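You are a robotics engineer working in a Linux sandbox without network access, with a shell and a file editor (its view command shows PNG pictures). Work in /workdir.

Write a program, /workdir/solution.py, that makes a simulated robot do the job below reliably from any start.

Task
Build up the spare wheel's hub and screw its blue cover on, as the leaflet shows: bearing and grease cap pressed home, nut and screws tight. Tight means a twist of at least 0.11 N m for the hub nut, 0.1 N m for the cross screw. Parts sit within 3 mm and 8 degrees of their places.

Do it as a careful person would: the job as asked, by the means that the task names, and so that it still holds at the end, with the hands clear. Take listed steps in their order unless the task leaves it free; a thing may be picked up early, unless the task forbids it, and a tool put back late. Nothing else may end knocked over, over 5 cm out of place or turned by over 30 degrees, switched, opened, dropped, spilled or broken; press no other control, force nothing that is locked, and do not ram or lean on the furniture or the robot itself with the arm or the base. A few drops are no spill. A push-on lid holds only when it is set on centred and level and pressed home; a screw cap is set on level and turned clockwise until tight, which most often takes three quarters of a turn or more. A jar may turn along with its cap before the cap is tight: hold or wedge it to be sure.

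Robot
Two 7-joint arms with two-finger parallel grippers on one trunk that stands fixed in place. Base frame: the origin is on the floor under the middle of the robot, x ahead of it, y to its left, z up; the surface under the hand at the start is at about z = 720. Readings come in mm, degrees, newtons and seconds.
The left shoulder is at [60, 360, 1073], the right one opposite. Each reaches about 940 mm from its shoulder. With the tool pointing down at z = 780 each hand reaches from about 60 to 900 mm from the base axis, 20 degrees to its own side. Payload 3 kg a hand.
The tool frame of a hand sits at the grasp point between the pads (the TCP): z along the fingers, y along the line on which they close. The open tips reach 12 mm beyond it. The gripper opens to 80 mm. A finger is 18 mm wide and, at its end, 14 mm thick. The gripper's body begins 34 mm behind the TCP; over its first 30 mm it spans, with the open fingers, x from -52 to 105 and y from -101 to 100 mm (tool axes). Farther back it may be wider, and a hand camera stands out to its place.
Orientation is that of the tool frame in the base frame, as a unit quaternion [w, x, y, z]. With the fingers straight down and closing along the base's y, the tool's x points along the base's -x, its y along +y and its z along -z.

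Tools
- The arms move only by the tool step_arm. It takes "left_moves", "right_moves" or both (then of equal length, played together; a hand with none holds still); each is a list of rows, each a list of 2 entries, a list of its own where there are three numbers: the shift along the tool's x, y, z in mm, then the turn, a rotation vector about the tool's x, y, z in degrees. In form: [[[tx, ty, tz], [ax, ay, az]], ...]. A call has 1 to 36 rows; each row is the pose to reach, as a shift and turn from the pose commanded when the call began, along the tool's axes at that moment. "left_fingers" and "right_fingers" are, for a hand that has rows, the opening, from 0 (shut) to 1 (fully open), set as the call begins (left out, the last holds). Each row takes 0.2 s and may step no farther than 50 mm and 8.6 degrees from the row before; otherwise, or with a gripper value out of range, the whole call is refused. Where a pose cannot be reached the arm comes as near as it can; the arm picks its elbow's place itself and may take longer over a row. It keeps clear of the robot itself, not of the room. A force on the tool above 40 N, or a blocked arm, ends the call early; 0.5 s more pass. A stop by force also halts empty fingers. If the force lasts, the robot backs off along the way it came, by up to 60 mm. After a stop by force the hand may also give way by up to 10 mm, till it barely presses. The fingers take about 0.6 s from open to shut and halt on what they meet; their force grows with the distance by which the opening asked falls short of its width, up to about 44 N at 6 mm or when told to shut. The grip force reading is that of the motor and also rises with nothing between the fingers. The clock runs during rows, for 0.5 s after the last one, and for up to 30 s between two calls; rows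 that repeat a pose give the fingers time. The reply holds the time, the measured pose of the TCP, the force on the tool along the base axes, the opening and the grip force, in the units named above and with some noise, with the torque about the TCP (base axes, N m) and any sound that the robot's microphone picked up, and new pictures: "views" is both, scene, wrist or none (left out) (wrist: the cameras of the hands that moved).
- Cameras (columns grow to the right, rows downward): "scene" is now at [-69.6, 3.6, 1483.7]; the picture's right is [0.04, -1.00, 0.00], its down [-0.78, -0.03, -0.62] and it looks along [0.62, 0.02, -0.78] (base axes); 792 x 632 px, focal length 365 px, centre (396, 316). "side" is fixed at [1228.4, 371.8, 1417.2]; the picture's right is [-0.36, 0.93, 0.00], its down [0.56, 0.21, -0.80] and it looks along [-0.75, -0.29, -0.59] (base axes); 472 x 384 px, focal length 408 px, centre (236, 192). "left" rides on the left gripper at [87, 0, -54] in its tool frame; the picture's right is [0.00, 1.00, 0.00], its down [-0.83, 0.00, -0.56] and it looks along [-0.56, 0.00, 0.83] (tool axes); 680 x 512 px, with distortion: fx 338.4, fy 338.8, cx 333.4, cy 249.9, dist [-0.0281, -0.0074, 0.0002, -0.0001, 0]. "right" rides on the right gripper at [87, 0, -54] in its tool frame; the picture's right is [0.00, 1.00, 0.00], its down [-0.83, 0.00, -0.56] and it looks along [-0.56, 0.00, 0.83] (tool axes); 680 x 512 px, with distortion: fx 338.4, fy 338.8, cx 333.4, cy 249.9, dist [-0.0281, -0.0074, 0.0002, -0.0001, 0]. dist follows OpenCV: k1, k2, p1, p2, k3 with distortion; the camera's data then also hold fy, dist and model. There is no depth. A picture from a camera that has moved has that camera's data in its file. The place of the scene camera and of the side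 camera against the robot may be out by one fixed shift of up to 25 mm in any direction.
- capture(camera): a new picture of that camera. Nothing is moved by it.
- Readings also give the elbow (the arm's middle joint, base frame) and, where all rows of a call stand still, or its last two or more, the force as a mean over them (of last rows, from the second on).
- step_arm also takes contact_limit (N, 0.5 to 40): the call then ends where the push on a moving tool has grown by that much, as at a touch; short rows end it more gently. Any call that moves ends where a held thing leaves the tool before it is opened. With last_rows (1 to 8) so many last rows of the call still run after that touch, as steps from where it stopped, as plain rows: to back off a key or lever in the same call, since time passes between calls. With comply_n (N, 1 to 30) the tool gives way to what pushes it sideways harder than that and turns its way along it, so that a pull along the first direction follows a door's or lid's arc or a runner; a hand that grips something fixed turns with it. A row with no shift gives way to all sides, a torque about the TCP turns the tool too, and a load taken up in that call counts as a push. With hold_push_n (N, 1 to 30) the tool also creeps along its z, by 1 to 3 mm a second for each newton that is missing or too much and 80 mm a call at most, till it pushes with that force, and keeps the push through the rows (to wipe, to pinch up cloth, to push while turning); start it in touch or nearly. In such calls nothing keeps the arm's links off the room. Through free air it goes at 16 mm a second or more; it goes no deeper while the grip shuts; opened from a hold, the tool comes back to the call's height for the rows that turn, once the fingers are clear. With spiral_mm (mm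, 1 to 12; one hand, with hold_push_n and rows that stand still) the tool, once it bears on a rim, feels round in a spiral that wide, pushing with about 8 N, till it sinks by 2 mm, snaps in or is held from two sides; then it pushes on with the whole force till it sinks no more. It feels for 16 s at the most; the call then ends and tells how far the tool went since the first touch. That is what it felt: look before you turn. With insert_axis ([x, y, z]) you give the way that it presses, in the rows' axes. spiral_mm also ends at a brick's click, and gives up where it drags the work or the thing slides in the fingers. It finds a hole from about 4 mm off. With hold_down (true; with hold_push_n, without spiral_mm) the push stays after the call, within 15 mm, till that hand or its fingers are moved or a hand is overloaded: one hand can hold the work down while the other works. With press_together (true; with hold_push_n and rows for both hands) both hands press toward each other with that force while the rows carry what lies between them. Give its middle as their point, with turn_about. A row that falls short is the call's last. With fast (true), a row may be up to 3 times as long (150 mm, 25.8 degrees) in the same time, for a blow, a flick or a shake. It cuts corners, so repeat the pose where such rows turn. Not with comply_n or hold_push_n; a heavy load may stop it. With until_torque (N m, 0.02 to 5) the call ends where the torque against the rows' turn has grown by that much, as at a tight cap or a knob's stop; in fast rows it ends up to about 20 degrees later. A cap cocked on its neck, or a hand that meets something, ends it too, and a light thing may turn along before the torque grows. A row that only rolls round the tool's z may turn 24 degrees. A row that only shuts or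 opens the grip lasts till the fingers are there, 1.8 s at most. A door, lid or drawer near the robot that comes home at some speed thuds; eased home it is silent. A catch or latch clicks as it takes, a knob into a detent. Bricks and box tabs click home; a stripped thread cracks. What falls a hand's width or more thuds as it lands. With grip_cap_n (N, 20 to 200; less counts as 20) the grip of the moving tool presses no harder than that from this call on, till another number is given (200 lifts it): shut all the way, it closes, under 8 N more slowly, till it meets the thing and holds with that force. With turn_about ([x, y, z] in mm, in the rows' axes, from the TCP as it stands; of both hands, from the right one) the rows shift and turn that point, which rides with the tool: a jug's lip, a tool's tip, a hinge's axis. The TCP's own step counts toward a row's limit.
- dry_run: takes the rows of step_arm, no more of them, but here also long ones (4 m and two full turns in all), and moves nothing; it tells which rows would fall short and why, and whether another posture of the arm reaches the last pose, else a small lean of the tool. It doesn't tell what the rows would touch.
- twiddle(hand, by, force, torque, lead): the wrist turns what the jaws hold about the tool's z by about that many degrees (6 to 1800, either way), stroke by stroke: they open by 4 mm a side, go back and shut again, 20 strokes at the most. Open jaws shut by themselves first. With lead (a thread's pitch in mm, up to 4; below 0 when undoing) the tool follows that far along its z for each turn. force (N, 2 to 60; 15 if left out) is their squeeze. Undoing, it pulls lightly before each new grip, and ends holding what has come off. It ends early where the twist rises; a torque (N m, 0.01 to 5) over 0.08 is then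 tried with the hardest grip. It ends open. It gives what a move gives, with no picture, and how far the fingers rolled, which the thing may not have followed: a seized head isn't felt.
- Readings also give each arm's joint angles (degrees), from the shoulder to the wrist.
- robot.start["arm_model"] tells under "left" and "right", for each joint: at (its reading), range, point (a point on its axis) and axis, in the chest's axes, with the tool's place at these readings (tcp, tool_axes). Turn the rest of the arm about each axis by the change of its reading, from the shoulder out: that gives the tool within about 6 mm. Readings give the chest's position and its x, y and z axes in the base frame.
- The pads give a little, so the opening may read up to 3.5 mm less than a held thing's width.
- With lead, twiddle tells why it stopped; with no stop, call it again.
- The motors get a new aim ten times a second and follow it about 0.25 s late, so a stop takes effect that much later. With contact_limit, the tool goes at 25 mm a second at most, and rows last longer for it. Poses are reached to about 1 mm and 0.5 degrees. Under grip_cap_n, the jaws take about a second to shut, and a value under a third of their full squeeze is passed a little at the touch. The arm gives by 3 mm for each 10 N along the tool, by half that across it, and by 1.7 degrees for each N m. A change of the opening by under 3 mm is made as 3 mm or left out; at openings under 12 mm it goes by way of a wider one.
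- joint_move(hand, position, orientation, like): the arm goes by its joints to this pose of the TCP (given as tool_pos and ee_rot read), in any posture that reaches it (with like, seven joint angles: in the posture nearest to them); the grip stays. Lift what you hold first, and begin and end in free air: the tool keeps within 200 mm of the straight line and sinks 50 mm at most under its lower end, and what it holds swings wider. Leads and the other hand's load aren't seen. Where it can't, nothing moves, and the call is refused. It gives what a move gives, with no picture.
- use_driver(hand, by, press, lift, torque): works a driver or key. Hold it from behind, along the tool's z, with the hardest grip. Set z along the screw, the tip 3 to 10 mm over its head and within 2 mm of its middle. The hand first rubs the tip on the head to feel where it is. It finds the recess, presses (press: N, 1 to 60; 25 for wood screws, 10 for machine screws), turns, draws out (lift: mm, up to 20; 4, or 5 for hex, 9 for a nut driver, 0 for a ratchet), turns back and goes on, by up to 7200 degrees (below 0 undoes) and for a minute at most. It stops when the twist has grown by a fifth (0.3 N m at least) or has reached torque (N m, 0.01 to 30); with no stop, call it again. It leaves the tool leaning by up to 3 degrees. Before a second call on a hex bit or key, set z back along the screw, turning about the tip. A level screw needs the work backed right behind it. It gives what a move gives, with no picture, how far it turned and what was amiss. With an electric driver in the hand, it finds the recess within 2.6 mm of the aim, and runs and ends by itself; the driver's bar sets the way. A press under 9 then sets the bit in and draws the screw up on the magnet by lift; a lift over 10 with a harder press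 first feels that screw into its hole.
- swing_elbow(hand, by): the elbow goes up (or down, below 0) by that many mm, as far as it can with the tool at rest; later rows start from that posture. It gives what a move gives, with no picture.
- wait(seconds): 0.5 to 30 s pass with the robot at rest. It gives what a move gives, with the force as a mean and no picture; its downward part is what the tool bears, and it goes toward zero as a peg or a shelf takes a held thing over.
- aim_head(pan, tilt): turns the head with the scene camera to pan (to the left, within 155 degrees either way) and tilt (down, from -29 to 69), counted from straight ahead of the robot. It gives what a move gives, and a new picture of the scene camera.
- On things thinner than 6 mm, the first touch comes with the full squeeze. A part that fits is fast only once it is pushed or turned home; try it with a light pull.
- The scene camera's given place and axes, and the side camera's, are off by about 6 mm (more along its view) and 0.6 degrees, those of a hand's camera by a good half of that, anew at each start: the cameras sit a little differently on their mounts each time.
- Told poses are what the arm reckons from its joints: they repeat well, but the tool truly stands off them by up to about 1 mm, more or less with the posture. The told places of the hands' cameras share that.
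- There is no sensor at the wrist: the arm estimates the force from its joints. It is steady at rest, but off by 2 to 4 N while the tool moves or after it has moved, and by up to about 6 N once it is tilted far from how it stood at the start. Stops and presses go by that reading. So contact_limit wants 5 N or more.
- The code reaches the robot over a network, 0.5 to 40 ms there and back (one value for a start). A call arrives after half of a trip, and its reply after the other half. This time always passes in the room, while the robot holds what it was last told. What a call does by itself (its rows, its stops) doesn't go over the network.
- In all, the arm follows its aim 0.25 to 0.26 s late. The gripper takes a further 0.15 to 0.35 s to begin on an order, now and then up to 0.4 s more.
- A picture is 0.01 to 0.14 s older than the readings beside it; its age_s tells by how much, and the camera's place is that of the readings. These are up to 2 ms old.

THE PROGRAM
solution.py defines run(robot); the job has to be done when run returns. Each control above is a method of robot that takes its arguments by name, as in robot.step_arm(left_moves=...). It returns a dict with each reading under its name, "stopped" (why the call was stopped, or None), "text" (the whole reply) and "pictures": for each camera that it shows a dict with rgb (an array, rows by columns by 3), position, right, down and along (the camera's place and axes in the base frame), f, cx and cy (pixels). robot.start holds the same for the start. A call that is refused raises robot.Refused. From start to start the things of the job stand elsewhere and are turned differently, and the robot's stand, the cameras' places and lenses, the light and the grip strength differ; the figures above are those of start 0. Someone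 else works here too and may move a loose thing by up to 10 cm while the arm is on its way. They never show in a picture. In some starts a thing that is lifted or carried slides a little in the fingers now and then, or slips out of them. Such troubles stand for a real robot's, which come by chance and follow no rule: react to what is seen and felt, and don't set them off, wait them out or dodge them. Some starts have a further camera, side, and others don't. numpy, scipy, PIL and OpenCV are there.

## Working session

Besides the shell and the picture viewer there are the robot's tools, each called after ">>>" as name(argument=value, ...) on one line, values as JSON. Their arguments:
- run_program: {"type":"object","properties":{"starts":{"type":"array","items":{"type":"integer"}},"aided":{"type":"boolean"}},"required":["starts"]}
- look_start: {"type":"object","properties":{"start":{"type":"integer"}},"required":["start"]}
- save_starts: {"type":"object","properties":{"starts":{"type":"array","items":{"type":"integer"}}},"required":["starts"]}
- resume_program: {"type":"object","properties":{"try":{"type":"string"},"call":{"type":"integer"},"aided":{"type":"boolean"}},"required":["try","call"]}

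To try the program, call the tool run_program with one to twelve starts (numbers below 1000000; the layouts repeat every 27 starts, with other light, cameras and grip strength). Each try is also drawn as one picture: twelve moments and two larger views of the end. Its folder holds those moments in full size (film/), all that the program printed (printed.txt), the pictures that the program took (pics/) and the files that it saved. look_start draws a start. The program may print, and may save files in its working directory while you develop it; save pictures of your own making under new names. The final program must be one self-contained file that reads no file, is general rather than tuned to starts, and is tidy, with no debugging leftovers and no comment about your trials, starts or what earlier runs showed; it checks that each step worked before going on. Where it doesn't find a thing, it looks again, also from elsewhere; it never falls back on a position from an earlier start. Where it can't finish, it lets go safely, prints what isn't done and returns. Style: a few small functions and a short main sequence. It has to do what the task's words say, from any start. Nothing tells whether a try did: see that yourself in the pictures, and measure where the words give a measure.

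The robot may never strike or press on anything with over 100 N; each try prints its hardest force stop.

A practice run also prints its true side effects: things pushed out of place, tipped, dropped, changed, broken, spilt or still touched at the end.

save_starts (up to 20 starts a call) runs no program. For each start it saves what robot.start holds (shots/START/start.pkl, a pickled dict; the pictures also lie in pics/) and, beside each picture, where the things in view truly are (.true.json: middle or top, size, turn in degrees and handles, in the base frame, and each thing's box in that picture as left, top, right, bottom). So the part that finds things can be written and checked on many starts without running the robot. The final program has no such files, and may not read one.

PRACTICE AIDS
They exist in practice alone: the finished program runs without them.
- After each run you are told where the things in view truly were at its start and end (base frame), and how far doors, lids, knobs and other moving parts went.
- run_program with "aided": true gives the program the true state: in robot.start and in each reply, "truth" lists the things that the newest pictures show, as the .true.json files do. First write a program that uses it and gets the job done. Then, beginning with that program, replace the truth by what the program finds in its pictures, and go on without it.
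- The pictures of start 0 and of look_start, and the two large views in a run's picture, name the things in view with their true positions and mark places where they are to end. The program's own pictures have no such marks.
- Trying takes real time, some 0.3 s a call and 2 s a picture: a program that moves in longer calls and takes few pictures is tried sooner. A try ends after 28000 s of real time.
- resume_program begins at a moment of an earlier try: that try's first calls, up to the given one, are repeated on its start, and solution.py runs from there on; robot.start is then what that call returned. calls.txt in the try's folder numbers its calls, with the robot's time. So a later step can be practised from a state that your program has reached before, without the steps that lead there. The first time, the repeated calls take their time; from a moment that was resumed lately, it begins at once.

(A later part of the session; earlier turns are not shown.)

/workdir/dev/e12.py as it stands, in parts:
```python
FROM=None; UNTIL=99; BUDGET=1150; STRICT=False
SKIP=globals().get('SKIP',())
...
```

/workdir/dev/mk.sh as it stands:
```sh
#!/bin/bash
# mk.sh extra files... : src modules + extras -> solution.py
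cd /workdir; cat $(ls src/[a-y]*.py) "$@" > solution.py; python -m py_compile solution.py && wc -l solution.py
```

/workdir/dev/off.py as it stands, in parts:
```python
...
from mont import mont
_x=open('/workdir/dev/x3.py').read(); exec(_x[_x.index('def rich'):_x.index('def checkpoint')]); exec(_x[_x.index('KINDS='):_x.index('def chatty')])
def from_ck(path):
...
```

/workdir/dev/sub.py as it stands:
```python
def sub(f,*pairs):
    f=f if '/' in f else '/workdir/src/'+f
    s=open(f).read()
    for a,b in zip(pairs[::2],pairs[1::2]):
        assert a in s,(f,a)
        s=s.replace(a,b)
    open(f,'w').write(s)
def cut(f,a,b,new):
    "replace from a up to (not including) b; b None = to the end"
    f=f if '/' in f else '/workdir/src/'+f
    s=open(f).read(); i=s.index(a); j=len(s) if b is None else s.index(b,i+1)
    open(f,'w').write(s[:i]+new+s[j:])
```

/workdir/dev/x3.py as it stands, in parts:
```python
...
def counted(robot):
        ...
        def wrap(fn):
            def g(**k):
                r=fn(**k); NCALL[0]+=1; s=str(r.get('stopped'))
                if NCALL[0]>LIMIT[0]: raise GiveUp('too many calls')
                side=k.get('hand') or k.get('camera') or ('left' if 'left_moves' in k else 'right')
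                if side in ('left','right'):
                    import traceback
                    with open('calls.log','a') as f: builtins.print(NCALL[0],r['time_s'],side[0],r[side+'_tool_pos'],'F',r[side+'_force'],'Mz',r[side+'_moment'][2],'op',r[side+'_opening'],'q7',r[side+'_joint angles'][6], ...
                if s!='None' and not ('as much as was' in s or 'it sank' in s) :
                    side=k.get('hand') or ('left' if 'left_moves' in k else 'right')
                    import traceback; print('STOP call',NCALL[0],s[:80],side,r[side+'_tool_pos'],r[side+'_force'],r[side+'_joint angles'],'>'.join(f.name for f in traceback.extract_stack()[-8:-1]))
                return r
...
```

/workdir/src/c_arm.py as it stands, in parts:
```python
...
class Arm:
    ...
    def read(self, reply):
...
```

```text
truly, at the start (base frame, mm): spacer middle [750.0, 367.0, 725.0], turned -167.0 degrees; dust seal middle [688.0, 556.0, 735.0], turned -106.0 degrees; axle washer middle [612.0, 395.0, 743.0], turned -90.0 degrees; rubber bush middle [534.0, 568.0, 737.0], turned -145.0 degrees; rubber bush middle [564.0, 490.0, 737.0], turned 111.0 degrees; rubber bush middle [576.0, 451.0, 737.0], turned -8.0 degrees; rubber bush middle [730.0, 431.0, 725.0], turned -55.0 degrees; blue cover middle [502.0, -250.0, 772.0], turned -90.0 degrees; ball bearing middle [672.0, 395.0, 737.0], turned -90.0 degrees; hub nut middle [582.0, 357.0, 737.0], turned -170.0 degrees; grease cap middle [481.0, 571.0, 751.0], turned 2.0 degrees; cross screw middle [456.0, 480.0, 736.0], turned -69.0 degrees; cross screw middle [482.0, 483.0, 743.0], turned -90.0 degrees; cross screw middle [482.0, 436.0, 743.0], turned -90.0 degrees; cross screw middle [482.0, 389.0, 743.0], turned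 -90.0 degrees; spare wheel middle [487.0, 115.0, 779.0], turned -90.0 degrees
truly, at the end (base frame, mm): spacer middle [750.0, 367.0, 725.0], turned -167.0 degrees; dust seal middle [688.0, 556.0, 735.0], turned -106.0 degrees; axle washer middle [612.0, 395.0, 743.0], turned -90.0 degrees; rubber bush middle [534.0, 568.0, 737.0], turned -145.0 degrees; rubber bush middle [564.0, 490.0, 737.0], turned 111.0 degrees; rubber bush middle [576.0, 451.0, 737.0], turned -8.0 degrees; rubber bush middle [730.0, 431.0, 725.0], turned -55.0 degrees; blue cover middle [502.0, -250.0, 772.0], turned -90.0 degrees; ball bearing middle [672.0, 395.0, 737.0], turned -90.0 degrees; hub nut middle [582.0, 357.0, 737.0], turned -170.0 degrees; grease cap middle [481.0, 571.0, 751.0], turned 2.0 degrees; cross screw middle [456.0, 480.0, 736.0], turned -69.0 degrees; cross screw middle [482.0, 483.0, 743.0], turned -90.0 degrees; cross screw middle [482.0, 436.0, 743.0], turned -90.0 degrees; cross screw middle [482.0, 389.0, 743.0], turned -90.0 degrees; spare wheel middle [487.0, 115.0, 779.0], turned -90.0 degrees
Traceback (most recent call last):
  File "solution.py", line 2446, in run
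    try: persist(*step)
         ~~~~~~~^^^^^^^
  File "solution.py", line 2247, in persist
    return step(arm, *details)
  File "solution.py", line 2215, in measure_wheel
    learn_site(right, centre.copy())
    ~~~~~~~~~~^^^^^^^^^^^^^^^^^^^^^^
  File "solution.py", line 808, in learn_site
    view = arm.look_at(centre + 12 * Z, distance, choices)
  File "solution.py", line 459, in look_at
    view = self.look()
  File "solution.py", line 2303, in look
    r=self.robot.capture(camera=self.side); pic=r['pictures'][self.side]
  File "solution.py", line 2324, in g
    with open('calls.log','a') as f: builtins.print(NCALL[0],r['time_s'],side[0],r[side+'_tool_pos'],'F',r[side+'_force'],'Mz',r[side+'_moment'][2],'op',r[side+'_opening'],'q7',r[side+'_joint angles'][6],'>'.join(x.name for x in traceback.extract_stack()[-7:-1] if x.name not in ('rows','wrapped','run','persist')),s[:60]*(s!='None'),file=f)
                                                             ~^^^^^^^^^^
KeyError: 'time_s'

During handling of the above exception, another exception occurred:

Traceback (most recent call last):
  File "solution.py", line 2456, in run
    finally: dump(left=(L.site.origin,L.mount))
                        ^^^^^^^^^^^^^
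AttributeError: 'NoneType' object has no attribute 'origin'

start 39: the program crashed; ended at 3 s after 2 calls; force stops 0; side effects: none; picture: runs/067_start39/film.png
truly, at the start (base frame, mm): spacer middle [794.0, 384.0, 725.0], turned 123.0 degrees; dust seal middle [529.0, 569.0, 735.0], turned 85.0 degrees; axle washer middle [662.0, 395.0, 743.0], turned -90.0 degrees; rubber bush middle [775.0, 528.0, 725.0], turned -10.0 degrees; rubber bush middle [775.0, 578.0, 725.0], turned -149.0 degrees; rubber bush middle [587.0, 436.0, 737.0], turned -90.0 degrees; rubber bush middle [707.0, 354.0, 737.0], turned 179.0 degrees; blue cover middle [552.0, -250.0, 772.0], turned -90.0 degrees; ball bearing middle [722.0, 395.0, 737.0], turned -90.0 degrees; hub nut middle [669.0, 443.0, 737.0], turned 179.0 degrees; grease cap middle [676.0, 553.0, 751.0], turned -123.0 degrees; cross screw middle [603.0, 524.0, 736.0], turned 20.0 degrees; cross screw middle [636.0, 470.0, 736.0], turned 60.0 degrees; cross screw middle [532.0, 436.0, 743.0], turned -90.0 degrees; cross screw middle [532.0, 389.0, 743.0], turned -90.0 degrees; spare wheel middle [537.0, 115.0, 779.0], turned -90.0 degrees
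truly, at the end (base frame, mm): spacer middle [794.0, 384.0, 725.0], turned 123.0 degrees; dust seal middle [529.0, 569.0, 735.0], turned 85.0 degrees; axle washer middle [662.0, 395.0, 743.0], turned -90.0 degrees; rubber bush middle [775.0, 528.0, 725.0], turned -10.0 degrees; rubber bush middle [775.0, 578.0, 725.0], turned -149.0 degrees; rubber bush middle [587.0, 436.0, 737.0], turned -90.0 degrees; rubber bush middle [707.0, 354.0, 737.0], turned 179.0 degrees; blue cover middle [552.0, -250.0, 772.0], turned -90.0 degrees; ball bearing middle [722.0, 395.0, 737.0], turned -90.0 degrees; hub nut middle [669.0, 443.0, 737.0], turned 179.0 degrees; grease cap middle [676.0, 553.0, 751.0], turned -123.0 degrees; cross screw middle [603.0, 524.0, 736.0], turned 20.0 degrees; cross screw middle [636.0, 470.0, 736.0], turned 60.0 degrees; cross screw middle [532.0, 436.0, 743.0], turned -90.0 degrees; cross screw middle [532.0, 389.0, 743.0], turned -90.0 degrees; spare wheel middle [537.0, 115.0, 779.0], turned -90.0 degrees
Traceback (most recent call last):
  File "solution.py", line 2446, in run
    try: persist(*step)
         ~~~~~~~^^^^^^^
  File "solution.py", line 2247, in persist
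    return step(arm, *details)
  File "solution.py", line 2215, in measure_wheel
    learn_site(right, centre.copy())
    ~~~~~~~~~~^^^^^^^^^^^^^^^^^^^^^^
  File "solution.py", line 808, in learn_site
    view = arm.look_at(centre + 12 * Z, distance, choices)
  File "solution.py", line 459, in look_at
    view = self.look()
  File "solution.py", line 2303, in look
    r=self.robot.capture(camera=self.side); pic=r['pictures'][self.side]
  File "solution.py", line 2324, in g
    with open('calls.log','a') as f: builtins.print(NCALL[0],r['time_s'],side[0],r[side+'_tool_pos'],'F',r[side+'_force'],'Mz',r[side+'_moment'][2],'op',r[side+'_opening'],'q7',r[side+'_joint angles'][6],'>'.join(x.name for x in traceback.extract_stack()[-7:-1] if x.name not in ('rows','wrapped','run','persist')),s[:60]*(s!='None'),file=f)
                                                             ~^^^^^^^^^^
KeyError: 'time_s'

During handling of the above exception, another exception occurred:

Traceback (most recent call last):
  File "solution.py", line 2456, in run
    finally: dump(left=(L.site.origin,L.mount))
                        ^^^^^^^^^^^^^
AttributeError: 'NoneType' object has no attribute 'origin'

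start 40: the program crashed; ended at 2 s after 2 calls; force stops 0; side effects: none; picture: runs/067_start40/film.png
truly, at the start (base frame, mm): spacer middle [830.0, 404.0, 725.0], turned -99.0 degrees; dust seal middle [757.0, 499.0, 735.0], turned -105.0 degrees; axle washer middle [662.0, 345.0, 743.0], turned -90.0 degrees; rubber bush middle [738.0, 451.0, 737.0], turned 36.0 degrees; rubber bush middle [502.0, 519.0, 737.0], turned 16.0 degrees; rubber bush middle [652.0, 381.0, 737.0], turned -82.0 degrees; rubber bush middle [703.0, 332.0, 737.0], turned -126.0 degrees; blue cover middle [552.0, -300.0, 772.0], turned -90.0 degrees; ball bearing middle [764.0, 383.0, 737.0], turned -21.0 degrees; hub nut middle [797.0, 323.0, 725.0], turned -179.0 degrees; grease cap middle [647.0, 505.0, 751.0], turned -115.0 degrees; cross screw middle [481.0, 443.0, 736.0], turned 25.0 degrees; cross screw middle [550.0, 521.0, 736.0], turned 139.0 degrees; cross screw middle [532.0, 386.0, 743.0], turned -90.0 degrees; cross screw middle [492.0, 406.0, 736.0], turned -119.0 degrees; cross screwdriver middle [437.0, 390.0, 747.0], turned 90.0 degrees
truly, at the end (base frame, mm): spacer middle [830.0, 404.0, 725.0], turned -99.0 degrees; dust seal middle [757.0, 499.0, 735.0], turned -105.0 degrees; axle washer middle [662.0, 345.0, 743.0], turned -90.0 degrees; rubber bush middle [738.0, 451.0, 737.0], turned 36.0 degrees; rubber bush middle [502.0, 519.0, 737.0], turned 16.0 degrees; rubber bush middle [652.0, 381.0, 737.0], turned -82.0 degrees; rubber bush middle [703.0, 332.0, 737.0], turned -126.0 degrees; blue cover middle [552.0, -300.0, 772.0], turned -90.0 degrees; ball bearing middle [764.0, 383.0, 737.0], turned -21.0 degrees; hub nut middle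 [797.0, 323.0, 725.0], turned -179.0 degrees; grease cap middle [647.0, 505.0, 751.0], turned -115.0 degrees; cross screw middle [481.0, 443.0, 736.0], turned 25.0 degrees; cross screw middle [550.0, 521.0, 736.0], turned 139.0 degrees; cross screw middle [532.0, 386.0, 743.0], turned -90.0 degrees; cross screw middle [492.0, 406.0, 736.0], turned -119.0 degrees; spare wheel middle [537.0, 65.0, 779.0], turned -90.0 degrees
Traceback (most recent call last):
  File "solution.py", line 2446, in run
    try: persist(*step)
         ~~~~~~~^^^^^^^
  File "solution.py", line 2247, in persist
    return step(arm, *details)
  File "solution.py", line 2215, in measure_wheel
    learn_site(right, centre.copy())
    ~~~~~~~~~~^^^^^^^^^^^^^^^^^^^^^^
  File "solution.py", line 808, in learn_site
    view = arm.look_at(centre + 12 * Z, distance, choices)
  File "solution.py", line 459, in look_at
    view = self.look()
  File "solution.py", line 2303, in look
    r=self.robot.capture(camera=self.side); pic=r['pictures'][self.side]
  File "solution.py", line 2324, in g
    with open('calls.log','a') as f: builtins.print(NCALL[0],r['time_s'],side[0],r[side+'_tool_pos'],'F',r[side+'_force'],'Mz',r[side+'_moment'][2],'op',r[side+'_opening'],'q7',r[side+'_joint angles'][6],'>'.join(x.name for x in traceback.extract_stack()[-7:-1] if x.name not in ('rows','wrapped','run','persist')),s[:60]*(s!='None'),file=f)
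                                                             ~^^^^^^^^^^
KeyError: 'time_s'

During handling of the above exception, another exception occurred:

Traceback (most recent call last):
  File "solution.py", line 2456, in run
    finally: dump(left=(L.site.origin,L.mount))
                        ^^^^^^^^^^^^^
AttributeError: 'NoneType' object has no attribute 'origin'

start 42: the program crashed; ended at 2 s after 2 calls; force stops 0; side effects: none; picture: runs/067_start42/film.png
truly, at the start (base frame, mm): spacer middle [684.0, 432.0, 725.0], turned -111.0 degrees; dust seal middle [647.0, 506.0, 735.0], turned -19.0 degrees; axle washer middle [562.0, 395.0, 743.0], turned -90.0 degrees; rubber bush middle [449.0, 463.0, 737.0], turned -78.0 degrees; rubber bush middle [414.0, 574.0, 737.0], turned 179.0 degrees; rubber bush middle [598.0, 410.0, 737.0], turned -165.0 degrees; rubber bush middle [631.0, 423.0, 737.0], turned -2.0 degrees; blue cover middle [452.0, -250.0, 772.0], turned -90.0 degrees; ball bearing middle [650.0, 376.0, 737.0], turned -130.0 degrees; hub nut middle [597.0, 454.0, 737.0], turned 114.0 degrees; grease cap middle [568.0, 560.0, 751.0], turned -49.0 degrees; cross screw middle [405.0, 489.0, 736.0], turned -25.0 degrees; cross screw middle [495.0, 481.0, 736.0], turned -148.0 degrees; cross screw middle [396.0, 457.0, 736.0], turned -10.0 degrees; cross screw middle [432.0, 389.0, 743.0], turned -90.0 degrees; cross screwdriver middle [337.0, 440.0, 747.0], turned 90.0 degrees
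truly, at the end (base frame, mm): spacer middle [684.0, 432.0, 725.0], turned -111.0 degrees; dust seal middle [647.0, 506.0, 735.0], turned -19.0 degrees; axle washer middle [562.0, 395.0, 743.0], turned -90.0 degrees; rubber bush middle [449.0, 463.0, 737.0], turned -78.0 degrees; rubber bush middle [414.0, 574.0, 737.0], turned 179.0 degrees; rubber bush middle [598.0, 410.0, 737.0], turned -165.0 degrees; rubber bush middle [631.0, 423.0, 737.0], turned -2.0 degrees; blue cover middle [452.0, -250.0, 772.0], turned -90.0 degrees; ball bearing middle [650.0, 376.0, 737.0], turned -130.0 degrees; hub nut middle [597.0, 454.0, 737.0], turned 114.0 degrees; grease cap middle [568.0, 560.0, 751.0], turned -49.0 degrees; cross screw middle [405.0, 489.0, 736.0], turned -25.0 degrees; cross screw middle [495.0, 481.0, 736.0], turned -148.0 degrees; cross screw middle [396.0, 457.0, 736.0], turned -10.0 degrees; cross screw middle [432.0, 389.0, 743.0], turned -90.0 degrees; spare wheel middle [437.0, 115.0, 779.0], turned -90.0 degrees
Traceback (most recent call last):
  File "solution.py", line 2446, in run
    try: persist(*step)
         ~~~~~~~^^^^^^^
  File "solution.py", line 2247, in persist
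    return step(arm, *details)
  File "solution.py", line 2215, in measure_wheel
    learn_site(right, centre.copy())
    ~~~~~~~~~~^^^^^^^^^^^^^^^^^^^^^^
  File "solution.py", line 808, in learn_site
    view = arm.look_at(centre + 12 * Z, distance, choices)
  File "solution.py", line 459, in look_at
    view = self.look()
  File "solution.py", line 2303, in look
    r=self.robot.capture(camera=self.side); pic=r['pictures'][self.side]
  File "solution.py", line 2324, in g
    with open('calls.log','a') as f: builtins.print(NCALL[0],r['time_s'],side[0],r[side+'_tool_pos'],'F',r[side+'_force'],'Mz',r[side+'_moment'][2],'op',r[side+'_opening'],'q7',r[side+'_joint angles'][6],'>'.join(x.name for x in traceback.extract_stack()[-7:-1] if x.name not in ('rows','wrapped','run','persist')),s[:60]*(s!='None'),file=f)
                                                             ~^^^^^^^^^^
KeyError: 'time_s'

During handling of the above exception, another exception occurred:

Traceback (most recent call last):
  File "solution.py", line 2456, in run
    finally: dump(left=(L.site.origin,L.mount))
                        ^^^^^^^^^^^^^
AttributeError: 'NoneType' object has no attribute 'origin'

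start 43: the program crashed; ended at 3 s after 2 calls; force stops 0; side effects: none; picture: runs/067_start43/film.png
truly, at the start (base frame, mm): spacer middle [801.0, 377.0, 725.0], turned -169.0 degrees; dust seal middle [571.0, 559.0, 735.0], turned -84.0 degrees; axle washer middle [662.0, 395.0, 743.0], turned -90.0 degrees; rubber bush middle [565.0, 498.0, 737.0], turned -131.0 degrees; rubber bush middle [479.0, 527.0, 737.0], turned -3.0 degrees; rubber bush middle [828.0, 452.0, 725.0], turned 114.0 degrees; rubber bush middle [763.0, 431.0, 737.0], turned -124.0 degrees; blue cover middle [552.0, -250.0, 772.0], turned -90.0 degrees; ball bearing middle [726.0, 380.0, 737.0], turned -84.0 degrees; hub nut middle [704.0, 457.0, 737.0], turned 110.0 degrees; grease cap middle [753.0, 572.0, 750.0], turned -12.0 degrees; cross screw middle [681.0, 543.0, 736.0], turned 102.0 degrees; cross screw middle [476.0, 486.0, 736.0], turned -109.0 degrees; cross screw middle [532.0, 436.0, 743.0], turned -90.0 degrees; cross screw middle [537.0, 358.0, 736.0], turned -46.0 degrees; cross screwdriver middle [437.0, 440.0, 747.0], turned 90.0 degrees
truly, at the end (base frame, mm): spacer middle [801.0, 377.0, 725.0], turned -169.0 degrees; dust seal middle [571.0, 559.0, 735.0], turned -84.0 degrees; axle washer middle [662.0, 395.0, 743.0], turned -90.0 degrees; rubber bush middle [565.0, 498.0, 737.0], turned -131.0 degrees; rubber bush middle [479.0, 527.0, 737.0], turned -3.0 degrees; rubber bush middle [828.0, 452.0, 725.0], turned 114.0 degrees; rubber bush middle [763.0, 431.0, 737.0], turned -124.0 degrees; blue cover middle [552.0, -250.0, 772.0], turned -90.0 degrees; ball bearing middle [726.0, 380.0, 737.0], turned -84.0 degrees; hub nut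 middle [704.0, 457.0, 737.0], turned 110.0 degrees; grease cap middle [753.0, 572.0, 750.0], turned -12.0 degrees; cross screw middle [681.0, 543.0, 736.0], turned 102.0 degrees; cross screw middle [476.0, 486.0, 736.0], turned -109.0 degrees; cross screw middle [532.0, 436.0, 743.0], turned -90.0 degrees; cross screw middle [537.0, 358.0, 736.0], turned -46.0 degrees; spare wheel middle [537.0, 115.0, 779.0], turned -90.0 degrees
Traceback (most recent call last):
  File "solution.py", line 2446, in run
    try: persist(*step)
         ~~~~~~~^^^^^^^
  File "solution.py", line 2247, in persist
    return step(arm, *details)
  File "solution.py", line 2215, in measure_wheel
    learn_site(right, centre.copy())
    ~~~~~~~~~~^^^^^^^^^^^^^^^^^^^^^^
  File "solution.py", line 808, in learn_site
    view = arm.look_at(centre + 12 * Z, distance, choices)
  File "solution.py", line 459, in look_at
    view = self.look()
  File "solution.py", line 2303, in look
    r=self.robot.capture(camera=self.side); pic=r['pictures'][self.side]
  File "solution.py", line 2324, in g
    with open('calls.log','a') as f: builtins.print(NCALL[0],r['time_s'],side[0],r[side+'_tool_pos'],'F',r[side+'_force'],'Mz',r[side+'_moment'][2],'op',r[side+'_opening'],'q7',r[side+'_joint angles'][6],'>'.join(x.name for x in traceback.extract_stack()[-7:-1] if x.name not in ('rows','wrapped','run','persist')),s[:60]*(s!='None'),file=f)
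                                                             ~^^^^^^^^^^
KeyError: 'time_s'

During handling of the above exception, another exception occurred:

Traceback (most recent call last):
  File "solution.py", line 2456, in run
    finally: dump(left=(L.site.origin,L.mount))
                        ^^^^^^^^^^^^^
AttributeError: 'NoneType' object has no attribute 'origin'

start 46: the program crashed; ended at 2 s after 2 calls; force stops 0; side effects: none; picture: runs/067_start46/film.png
truly, at the start (base frame, mm): spacer middle [484.0, 457.0, 737.0], turned -158.0 degrees; dust seal middle [582.0, 515.0, 735.0], turned -59.0 degrees; axle washer middle [562.0, 395.0, 743.0], turned -90.0 degrees; rubber bush middle [388.0, 478.0, 737.0], turned 6.0 degrees; rubber bush middle [363.0, 573.0, 737.0], turned 27.0 degrees; rubber bush middle [718.0, 423.0, 725.0], turned -94.0 degrees; rubber bush middle [660.0, 397.0, 737.0], turned -66.0 degrees; blue cover middle [452.0, -250.0, 772.0], turned -90.0 degrees; ball bearing middle [576.0, 458.0, 737.0], turned 68.0 degrees; hub nut middle [681.0, 465.0, 730.0], turned 105.0 degrees; grease cap middle [488.0, 554.0, 751.0], turned 159.0 degrees; cross screw middle [639.0, 562.0, 736.0], turned 116.0 degrees; cross screw middle [374.0, 529.0, 736.0], turned 154.0 degrees; cross screw middle [432.0, 436.0, 743.0], turned -90.0 degrees; cross screw middle [432.0, 389.0, 743.0], turned -90.0 degrees; spare wheel middle [437.0, 115.0, 779.0], turned -90.0 degrees
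truly, at the end (base frame, mm): spacer middle [484.0, 457.0, 737.0], turned -158.0 degrees; dust seal middle [582.0, 515.0, 735.0], turned -59.0 degrees; axle washer middle [562.0, 395.0, 743.0], turned -90.0 degrees; rubber bush middle [388.0, 478.0, 737.0], turned 6.0 degrees; rubber bush middle [363.0, 573.0, 737.0], turned 27.0 degrees; rubber bush middle [718.0, 423.0, 725.0], turned -94.0 degrees; rubber bush middle [660.0, 397.0, 737.0], turned -66.0 degrees; blue cover middle [452.0, -250.0, 772.0], turned -90.0 degrees; ball bearing middle [576.0, 458.0, 737.0], turned 68.0 degrees; hub nut middle [681.0, 465.0, 730.0], turned 105.0 degrees; grease cap middle [488.0, 554.0, 751.0], turned 159.0 degrees; cross screw middle [639.0, 562.0, 736.0], turned 116.0 degrees; cross screw middle [374.0, 529.0, 736.0], turned 154.0 degrees; cross screw middle [432.0, 436.0, 743.0], turned -90.0 degrees; cross screw middle [432.0, 389.0, 743.0], turned -90.0 degrees; spare wheel middle [437.0, 115.0, 779.0], turned -90.0 degrees
Traceback (most recent call last):
  File "solution.py", line 2446, in run
    try: persist(*step)
         ~~~~~~~^^^^^^^
  File "solution.py", line 2247, in persist
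    return step(arm, *details)
  File "solution.py", line 2215, in measure_wheel
    learn_site(right, centre.copy())
    ~~~~~~~~~~^^^^^^^^^^^^^^^^^^^^^^
  File "solution.py", line 808, in learn_site
    view = arm.look_at(centre + 12 * Z, distance, choices)
  File "solution.py", line 459, in look_at
    view = self.look()
  File "solution.py", line 2303, in look
    r=self.robot.capture(camera=self.side); pic=r['pictures'][self.side]
  File "solution.py", line 2324, in g
    with open('calls.log','a') as f: builtins.print(NCALL[0],r['time_s'],side[0],r[side+'_tool_pos'],'F',r[side+'_force'],'Mz',r[side+'_moment'][2],'op',r[side+'_opening'],'q7',r[side+'_joint angles'][6],'>'.join(x.name for x in traceback.extract_stack()[-7:-1] if x.name not in ('rows','wrapped','run','persist')),s[:60]*(s!='None'),file=f)
                                                             ~^^^^^^^^^^
KeyError: 'time_s'

During handling of the above exception, another exception occurred:

Traceback (most recent call last):
  File "solution.py", line 2456, in run
    finally: dump(left=(L.site.origin,L.mount))
                        ^^^^^^^^^^^^^
AttributeError: 'NoneType' object has no attribute 'origin'

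start 49: the program crashed; ended at 3 s after 2 calls; force stops 0; side effects: none; picture: runs/067_start49/film.png
truly, at the start (base frame, mm): spacer middle [772.0, 405.0, 737.0], turned -90.0 degrees; dust seal middle [807.0, 452.0, 735.0], turned -179.0 degrees; axle washer middle [712.0, 345.0, 743.0], turned -90.0 degrees; rubber bush middle [671.0, 417.0, 737.0], turned -180.0 degrees; rubber bush middle [748.0, 523.0, 737.0], turned 136.0 degrees; rubber bush middle [736.0, 310.0, 737.0], turned -96.0 degrees; rubber bush middle [773.0, 345.0, 737.0], turned -110.0 degrees; blue cover middle [602.0, -300.0, 772.0], turned -90.0 degrees; ball bearing middle [825.0, 357.0, 733.0], turned 125.0 degrees; hub nut middle [712.0, 405.0, 737.0], turned -90.0 degrees; grease cap middle [693.0, 516.0, 751.0], turned 83.0 degrees; cross screw middle [595.0, 523.0, 735.0], turned 88.0 degrees; cross screw middle [609.0, 426.0, 736.0], turned 159.0 degrees; cross screw middle [582.0, 386.0, 743.0], turned -90.0 degrees; cross screw middle [582.0, 339.0, 743.0], turned -90.0 degrees; spare wheel middle [587.0, 65.0, 779.0], turned -90.0 degrees
truly, at the end (base frame, mm): spacer middle [772.0, 405.0, 737.0], turned -90.0 degrees; dust seal middle [807.0, 452.0, 735.0], turned -179.0 degrees; axle washer middle [712.0, 345.0, 743.0], turned -90.0 degrees; rubber bush middle [671.0, 417.0, 737.0], turned -180.0 degrees; rubber bush middle [748.0, 523.0, 737.0], turned 136.0 degrees; rubber bush middle [736.0, 310.0, 737.0], turned -96.0 degrees; rubber bush middle [773.0, 345.0, 737.0], turned -110.0 degrees; blue cover middle [602.0, -300.0, 772.0], turned -90.0 degrees; ball bearing middle [825.0, 357.0, 733.0], turned 125.0 degrees; hub nut middle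 [712.0, 405.0, 737.0], turned -90.0 degrees; grease cap middle [693.0, 516.0, 751.0], turned 83.0 degrees; cross screw middle [595.0, 523.0, 735.0], turned 88.0 degrees; cross screw middle [609.0, 426.0, 736.0], turned 159.0 degrees; cross screw middle [582.0, 386.0, 743.0], turned -90.0 degrees; cross screw middle [582.0, 339.0, 743.0], turned -90.0 degrees; spare wheel middle [587.0, 65.0, 779.0], turned -90.0 degrees
Traceback (most recent call last):
  File "solution.py", line 2446, in run
    try: persist(*step)
         ~~~~~~~^^^^^^^
  File "solution.py", line 2247, in persist
    return step(arm, *details)
  File "solution.py", line 2215, in measure_wheel
    learn_site(right, centre.copy())
    ~~~~~~~~~~^^^^^^^^^^^^^^^^^^^^^^
  File "solution.py", line 808, in learn_site
    view = arm.look_at(centre + 12 * Z, distance, choices)
  File "solution.py", line 459, in look_at
    view = self.look()
  File "solution.py", line 2303, in look
    r=self.robot.capture(camera=self.side); pic=r['pictures'][self.side]
  File "solution.py", line 2324, in g
    with open('calls.log','a') as f: builtins.print(NCALL[0],r['time_s'],side[0],r[side+'_tool_pos'],'F',r[side+'_force'],'Mz',r[side+'_moment'][2],'op',r[side+'_opening'],'q7',r[side+'_joint angles'][6],'>'.join(x.name for x in traceback.extract_stack()[-7:-1] if x.name not in ('rows','wrapped','run','persist')),s[:60]*(s!='None'),file=f)
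                                                             ~^^^^^^^^^^
KeyError: 'time_s'

During handling of the above exception, another exception occurred:

Traceback (most recent call last):
  File "solution.py", line 2456, in run
    finally: dump(left=(L.site.origin,L.mount))
                        ^^^^^^^^^^^^^
AttributeError: 'NoneType' object has no attribute 'origin'

start 52: the program crashed; ended at 2 s after 2 calls; force stops 0; side effects: none; picture: runs/067_start52/film.png
truly, at the start (base frame, mm): spacer middle [672.0, 405.0, 737.0], turned -90.0 degrees; dust seal middle [589.0, 414.0, 735.0], turned -79.0 degrees; axle washer middle [612.0, 345.0, 743.0], turned -90.0 degrees; rubber bush middle [431.0, 476.0, 737.0], turned -106.0 degrees; rubber bush middle [633.0, 418.0, 737.0], turned -148.0 degrees; rubber bush middle [537.0, 386.0, 737.0], turned -90.0 degrees; rubber bush middle [727.0, 399.0, 725.0], turned -166.0 degrees; blue cover middle [502.0, -300.0, 772.0], turned -90.0 degrees; ball bearing middle [704.0, 350.0, 737.0], turned -121.0 degrees; hub nut middle [776.0, 409.0, 725.0], turned -130.0 degrees; grease cap middle [602.0, 524.0, 751.0], turned -107.0 degrees; cross screw middle [459.0, 440.0, 736.0], turned 66.0 degrees; cross screw middle [505.0, 485.0, 736.0], turned 174.0 degrees; cross screw middle [452.0, 403.0, 736.0], turned -125.0 degrees; cross screw middle [482.0, 339.0, 743.0], turned -90.0 degrees; spare wheel middle [487.0, 65.0, 779.0], turned -90.0 degrees
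truly, at the end (base frame, mm): spacer middle [672.0, 405.0, 737.0], turned -90.0 degrees; dust seal middle [589.0, 414.0, 735.0], turned -79.0 degrees; axle washer middle [612.0, 345.0, 743.0], turned -90.0 degrees; rubber bush middle [431.0, 476.0, 737.0], turned -106.0 degrees; rubber bush middle [633.0, 418.0, 737.0], turned -148.0 degrees; rubber bush middle [537.0, 386.0, 737.0], turned -90.0 degrees; rubber bush middle [727.0, 399.0, 725.0], turned -166.0 degrees; blue cover middle [502.0, -300.0, 772.0], turned -90.0 degrees; ball bearing middle [704.0, 350.0, 737.0], turned -121.0 degrees; hub nut middle [776.0, 409.0, 725.0], turned -130.0 degrees; grease cap middle [602.0, 524.0, 751.0], turned -107.0 degrees; cross screw middle [459.0, 440.0, 736.0], turned 66.0 degrees; cross screw middle [505.0, 485.0, 736.0], turned 174.0 degrees; cross screw middle [452.0, 403.0, 736.0], turned -125.0 degrees; cross screw middle [482.0, 339.0, 743.0], turned -90.0 degrees; spare wheel middle [487.0, 65.0, 779.0], turned -90.0 degrees
Traceback (most recent call last):
  File "solution.py", line 2446, in run
    try: persist(*step)
         ~~~~~~~^^^^^^^
  File "solution.py", line 2247, in persist
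    return step(arm, *details)
  File "solution.py", line 2215, in measure_wheel
    learn_site(right, centre.copy())
    ~~~~~~~~~~^^^^^^^^^^^^^^^^^^^^^^
  File "solution.py", line 808, in learn_site
    view = arm.look_at(centre + 12 * Z, distance, choices)
  File "solution.py", line 459, in look_at
    view = self.look()
  File "solution.py", line 2303, in look
    r=self.robot.capture(camera=self.side); pic=r['pictures'][self.side]
  File "solution.py", line 2324, in g
    with open('calls.log','a') as f: builtins.print(NCALL[0],r['time_s'],side[0],r[side+'_tool_pos'],'F',r[side+'_force'],'Mz',r[side+'_moment'][2],'op',r[side+'_opening'],'q7',r[side+'_joint angles'][6],'>'.join(x.name for x in traceback.extract_stack()[-7:-1] if x.name not in ('rows','wrapped','run','persist')),s[:60]*(s!='None'),file=f)
                                                             ~^^^^^^^^^^
KeyError: 'time_s'

During handling of the above exception, another exception occurred:

Traceback (most recent call last):
  File "solution.py", line 2456, in run
    finally: dump(left=(L.site.origin,L.mount))
                        ^^^^^^^^^^^^^
AttributeError: 'NoneType' object has no attribute 'origin'

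start 53: the program crashed; ended at 2 s after 2 calls; force stops 0; side effects: none; picture: runs/067_start53/film.png
truly, at the start (base frame, mm): spacer middle [665.0, 370.0, 737.0], turned -3.0 degrees; dust seal middle [622.0, 562.0, 735.0], turned 47.0 degrees; axle washer middle [562.0, 395.0, 743.0], turned -90.0 degrees; rubber bush middle [401.0, 538.0, 737.0], turned 56.0 degrees; rubber bush middle [651.0, 511.0, 737.0], turned -150.0 degrees; rubber bush middle [608.0, 353.0, 737.0], turned 90.0 degrees; rubber bush middle [577.0, 428.0, 737.0], turned 177.0 degrees; blue cover middle [452.0, -250.0, 772.0], turned -90.0 degrees; ball bearing middle [720.0, 423.0, 725.0], turned 126.0 degrees; hub nut middle [662.0, 424.0, 737.0], turned 169.0 degrees; grease cap middle [554.0, 525.0, 751.0], turned -90.0 degrees; cross screw middle [480.0, 524.0, 736.0], turned 43.0 degrees; cross screw middle [400.0, 480.0, 736.0], turned -8.0 degrees; cross screw middle [432.0, 436.0, 743.0], turned -90.0 degrees; cross screw middle [390.0, 451.0, 736.0], turned 180.0 degrees; cross screwdriver middle [337.0, 440.0, 747.0], turned 90.0 degrees
truly, at the end (base frame, mm): spacer middle [665.0, 370.0, 737.0], turned -3.0 degrees; dust seal middle [622.0, 562.0, 735.0], turned 47.0 degrees; axle washer middle [562.0, 395.0, 743.0], turned -90.0 degrees; rubber bush middle [401.0, 538.0, 737.0], turned 56.0 degrees; rubber bush middle [651.0, 511.0, 737.0], turned -150.0 degrees; rubber bush middle [608.0, 353.0, 737.0], turned 90.0 degrees; rubber bush middle [577.0, 428.0, 737.0], turned 177.0 degrees; blue cover middle [452.0, -250.0, 772.0], turned -90.0 degrees; ball bearing middle [720.0, 423.0, 725.0], turned 126.0 degrees; hub nut middle [662.0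, 424.0, 737.0], turned 169.0 degrees; grease cap middle [554.0, 525.0, 751.0], turned -90.0 degrees; cross screw middle [480.0, 524.0, 736.0], turned 43.0 degrees; cross screw middle [400.0, 480.0, 736.0], turned -8.0 degrees; cross screw middle [432.0, 436.0, 743.0], turned -90.0 degrees; cross screw middle [390.0, 451.0, 736.0], turned 180.0 degrees; spare wheel middle [437.0, 115.0, 779.0], turned -90.0 degrees
Traceback (most recent call last):
  File "solution.py", line 2446, in run
    try: persist(*step)
         ~~~~~~~^^^^^^^
  File "solution.py", line 2247, in persist
    return step(arm, *details)
  File "solution.py", line 2215, in measure_wheel
    learn_site(right, centre.copy())
    ~~~~~~~~~~^^^^^^^^^^^^^^^^^^^^^^
  File "solution.py", line 808, in learn_site
    view = arm.look_at(centre + 12 * Z, distance, choices)
  File "solution.py", line 459, in look_at
    view = self.look()
  File "solution.py", line 2303, in look
    r=self.robot.capture(camera=self.side); pic=r['pictures'][self.side]
  File "solution.py", line 2324, in g
    with open('calls.log','a') as f: builtins.print(NCALL[0],r['time_s'],side[0],r[side+'_tool_pos'],'F',r[side+'_force'],'Mz',r[side+'_moment'][2],'op',r[side+'_opening'],'q7',r[side+'_joint angles'][6],'>'.join(x.name for x in traceback.extract_stack()[-7:-1] if x.name not in ('rows','wrapped','run','persist')),s[:60]*(s!='None'),file=f)
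                                                             ~^^^^^^^^^^
KeyError: 'time_s'

During handling of the above exception, another exception occurred:

Traceback (most recent call last):
  File "solution.py", line 2456, in run
    finally: dump(left=(L.site.origin,L.mount))
                        ^^^^^^^^^^^^^
AttributeError: 'NoneType' object has no attribute 'origin'
```

```bash
cd /workdir; cat > /tmp/e.py <<'E'
exec(open('/workdir/dev/sub.py').read())
sub('dev/x3.py',"if side in ('left','right'):","if side in ('left','right') and 'time_s' in r:")
sub('dev/e12.py',"BUDGET=1150","BUDGET=75")
E
python /tmp/e.py; dev/mk.sh dev/x3.py dev/inject.py dev/e12.py; cp -r src src_068
```

```text
2456 solution.py
```

>>> run_program(starts=[34], aided=true)

```text
start 34: the program ran to its end; ended at 109 s after 76 calls; force stops 0; side effects: none; picture: runs/068_start34/film.png
truly, at the start (base frame, mm): spacer middle [601.0, 540.0, 737.0], turned -175.0 degrees; dust seal middle [652.0, 560.0, 735.0], turned -30.0 degrees; axle washer middle [562.0, 495.0, 743.0], turned -90.0 degrees; rubber bush middle [491.0, 645.0, 737.0], turned 145.0 degrees; rubber bush middle [460.0, 591.0, 737.0], turned -167.0 degrees; rubber bush middle [487.0, 536.0, 737.0], turned -90.0 degrees; rubber bush middle [605.0, 492.0, 737.0], turned -37.0 degrees; blue cover middle [452.0, -150.0, 772.0], turned -90.0 degrees; ball bearing middle [666.0, 471.0, 737.0], turned 89.0 degrees; hub nut middle [562.0, 555.0, 737.0], turned -90.0 degrees; grease cap middle [589.0, 654.0, 751.0], turned 146.0 degrees; cross screw middle [394.0, 619.0, 736.0], turned 20.0 degrees; cross screw middle [394.0, 589.0, 736.0], turned -82.0 degrees; cross screw middle [432.0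, 536.0, 743.0], turned -90.0 degrees; cross screw middle [432.0, 489.0, 743.0], turned -90.0 degrees; spare wheel middle [437.0, 215.0, 779.0], turned -90.0 degrees
truly, at the end (base frame, mm): spacer middle [601.0, 540.0, 737.0], turned -175.0 degrees; dust seal middle [652.0, 560.0, 735.0], turned -30.0 degrees; axle washer middle [562.0, 495.0, 743.0], turned -90.0 degrees; rubber bush middle [491.0, 645.0, 737.0], turned 145.0 degrees; rubber bush middle [460.0, 591.0, 737.0], turned -167.0 degrees; rubber bush middle [487.0, 536.0, 737.0], turned -90.0 degrees; rubber bush middle [605.0, 492.0, 737.0], turned -37.0 degrees; blue cover middle [452.0, -150.0, 772.0], turned -90.0 degrees; ball bearing middle [666.0, 471.0, 737.0], turned 89.0 degrees; hub nut middle [562.0, 555.0, 737.0], turned -90.0 degrees; grease cap middle [429.0, 257.0, 806.0], turned 6.0 degrees; cross screw middle [394.0, 620.0, 736.0], turned 76.0 degrees; cross screw middle [395.0, 589.0, 736.0], turned -27.0 degrees; cross screw middle [432.0, 536.0, 743.0], turned -90.0 degrees; cross screw middle [432.0, 489.0, 743.0], turned -90.0 degrees; cross screwdriver middle [337.0, 540.0, 747.0], turned 90.0 degrees
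GIVEUP press the grease cap on too many calls
```

```bash
cd /workdir; cut -c1-170 runs/068_start34/log.txt | tail -12; tail -3 runs/068_start34/calls.log | cut -c1-200
```

```text
  POSTURE [ 48.  -1. -23. 146. -15.  47. -34.] [-21.   0.  21.   0.   0.  -0.  -0.] None
  POSTURE [  17.   -4.    1.  152.    0.   31. -122.] [ 8.  0. -8. -0. -1. -0.  1.] None
DONE measure the wheel t 21.9 
CHECKPOINT 1 call 19
  survey 8 t 60.5 screw(-3,273|0|1.01) screw(-3,320|0|1.03) washer(124,279|0|1.74) screwdriver(-98,310|86|1.50) cap(152,438|0|0.94) bearing(229,256|0|1.48) seal(214,344|0
  take 49 cap[153, 439, 751]|0 sq 1 pitch 19 w 50.6
  POSTURE [ -7.  -2.  -8. 150.  -0.  32.  55.] [-12.  -0.  12.   0.   1.  -0.  -0.] None
  again t 76.8 True cap(152,438|0|0.94) err [ 0.2 -1.2  0.5]/0
INJECT grease cap [  0.  25. 889.]
a part slipped out: trying again
  fallen None truth [(-8, 43, 806, 9)]
GIVEUP press the grease cap on too many calls
73 105.0 l [459.1, 232.7, 945.4] F [-3.4, -0.8, 0.4] Mz -0.23 op 79.5 q7 -87.5 search>survey>survey>release>hold 
74 107.3 l [476.5, 274.4, 1100.6] F [-2.0, -0.6, 1.1] Mz -0.15 op 79.5 q7 -59.1 survey>survey>look_at>travel><genexpr>>by_joints 
75 109.2 l [448.7, 506.3, 817.1] F [0.9, 0.2, 2.3] Mz -0.05 op 79.5 q7 -26.2 survey>survey>look_at>travel><genexpr>>by_joints 
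```

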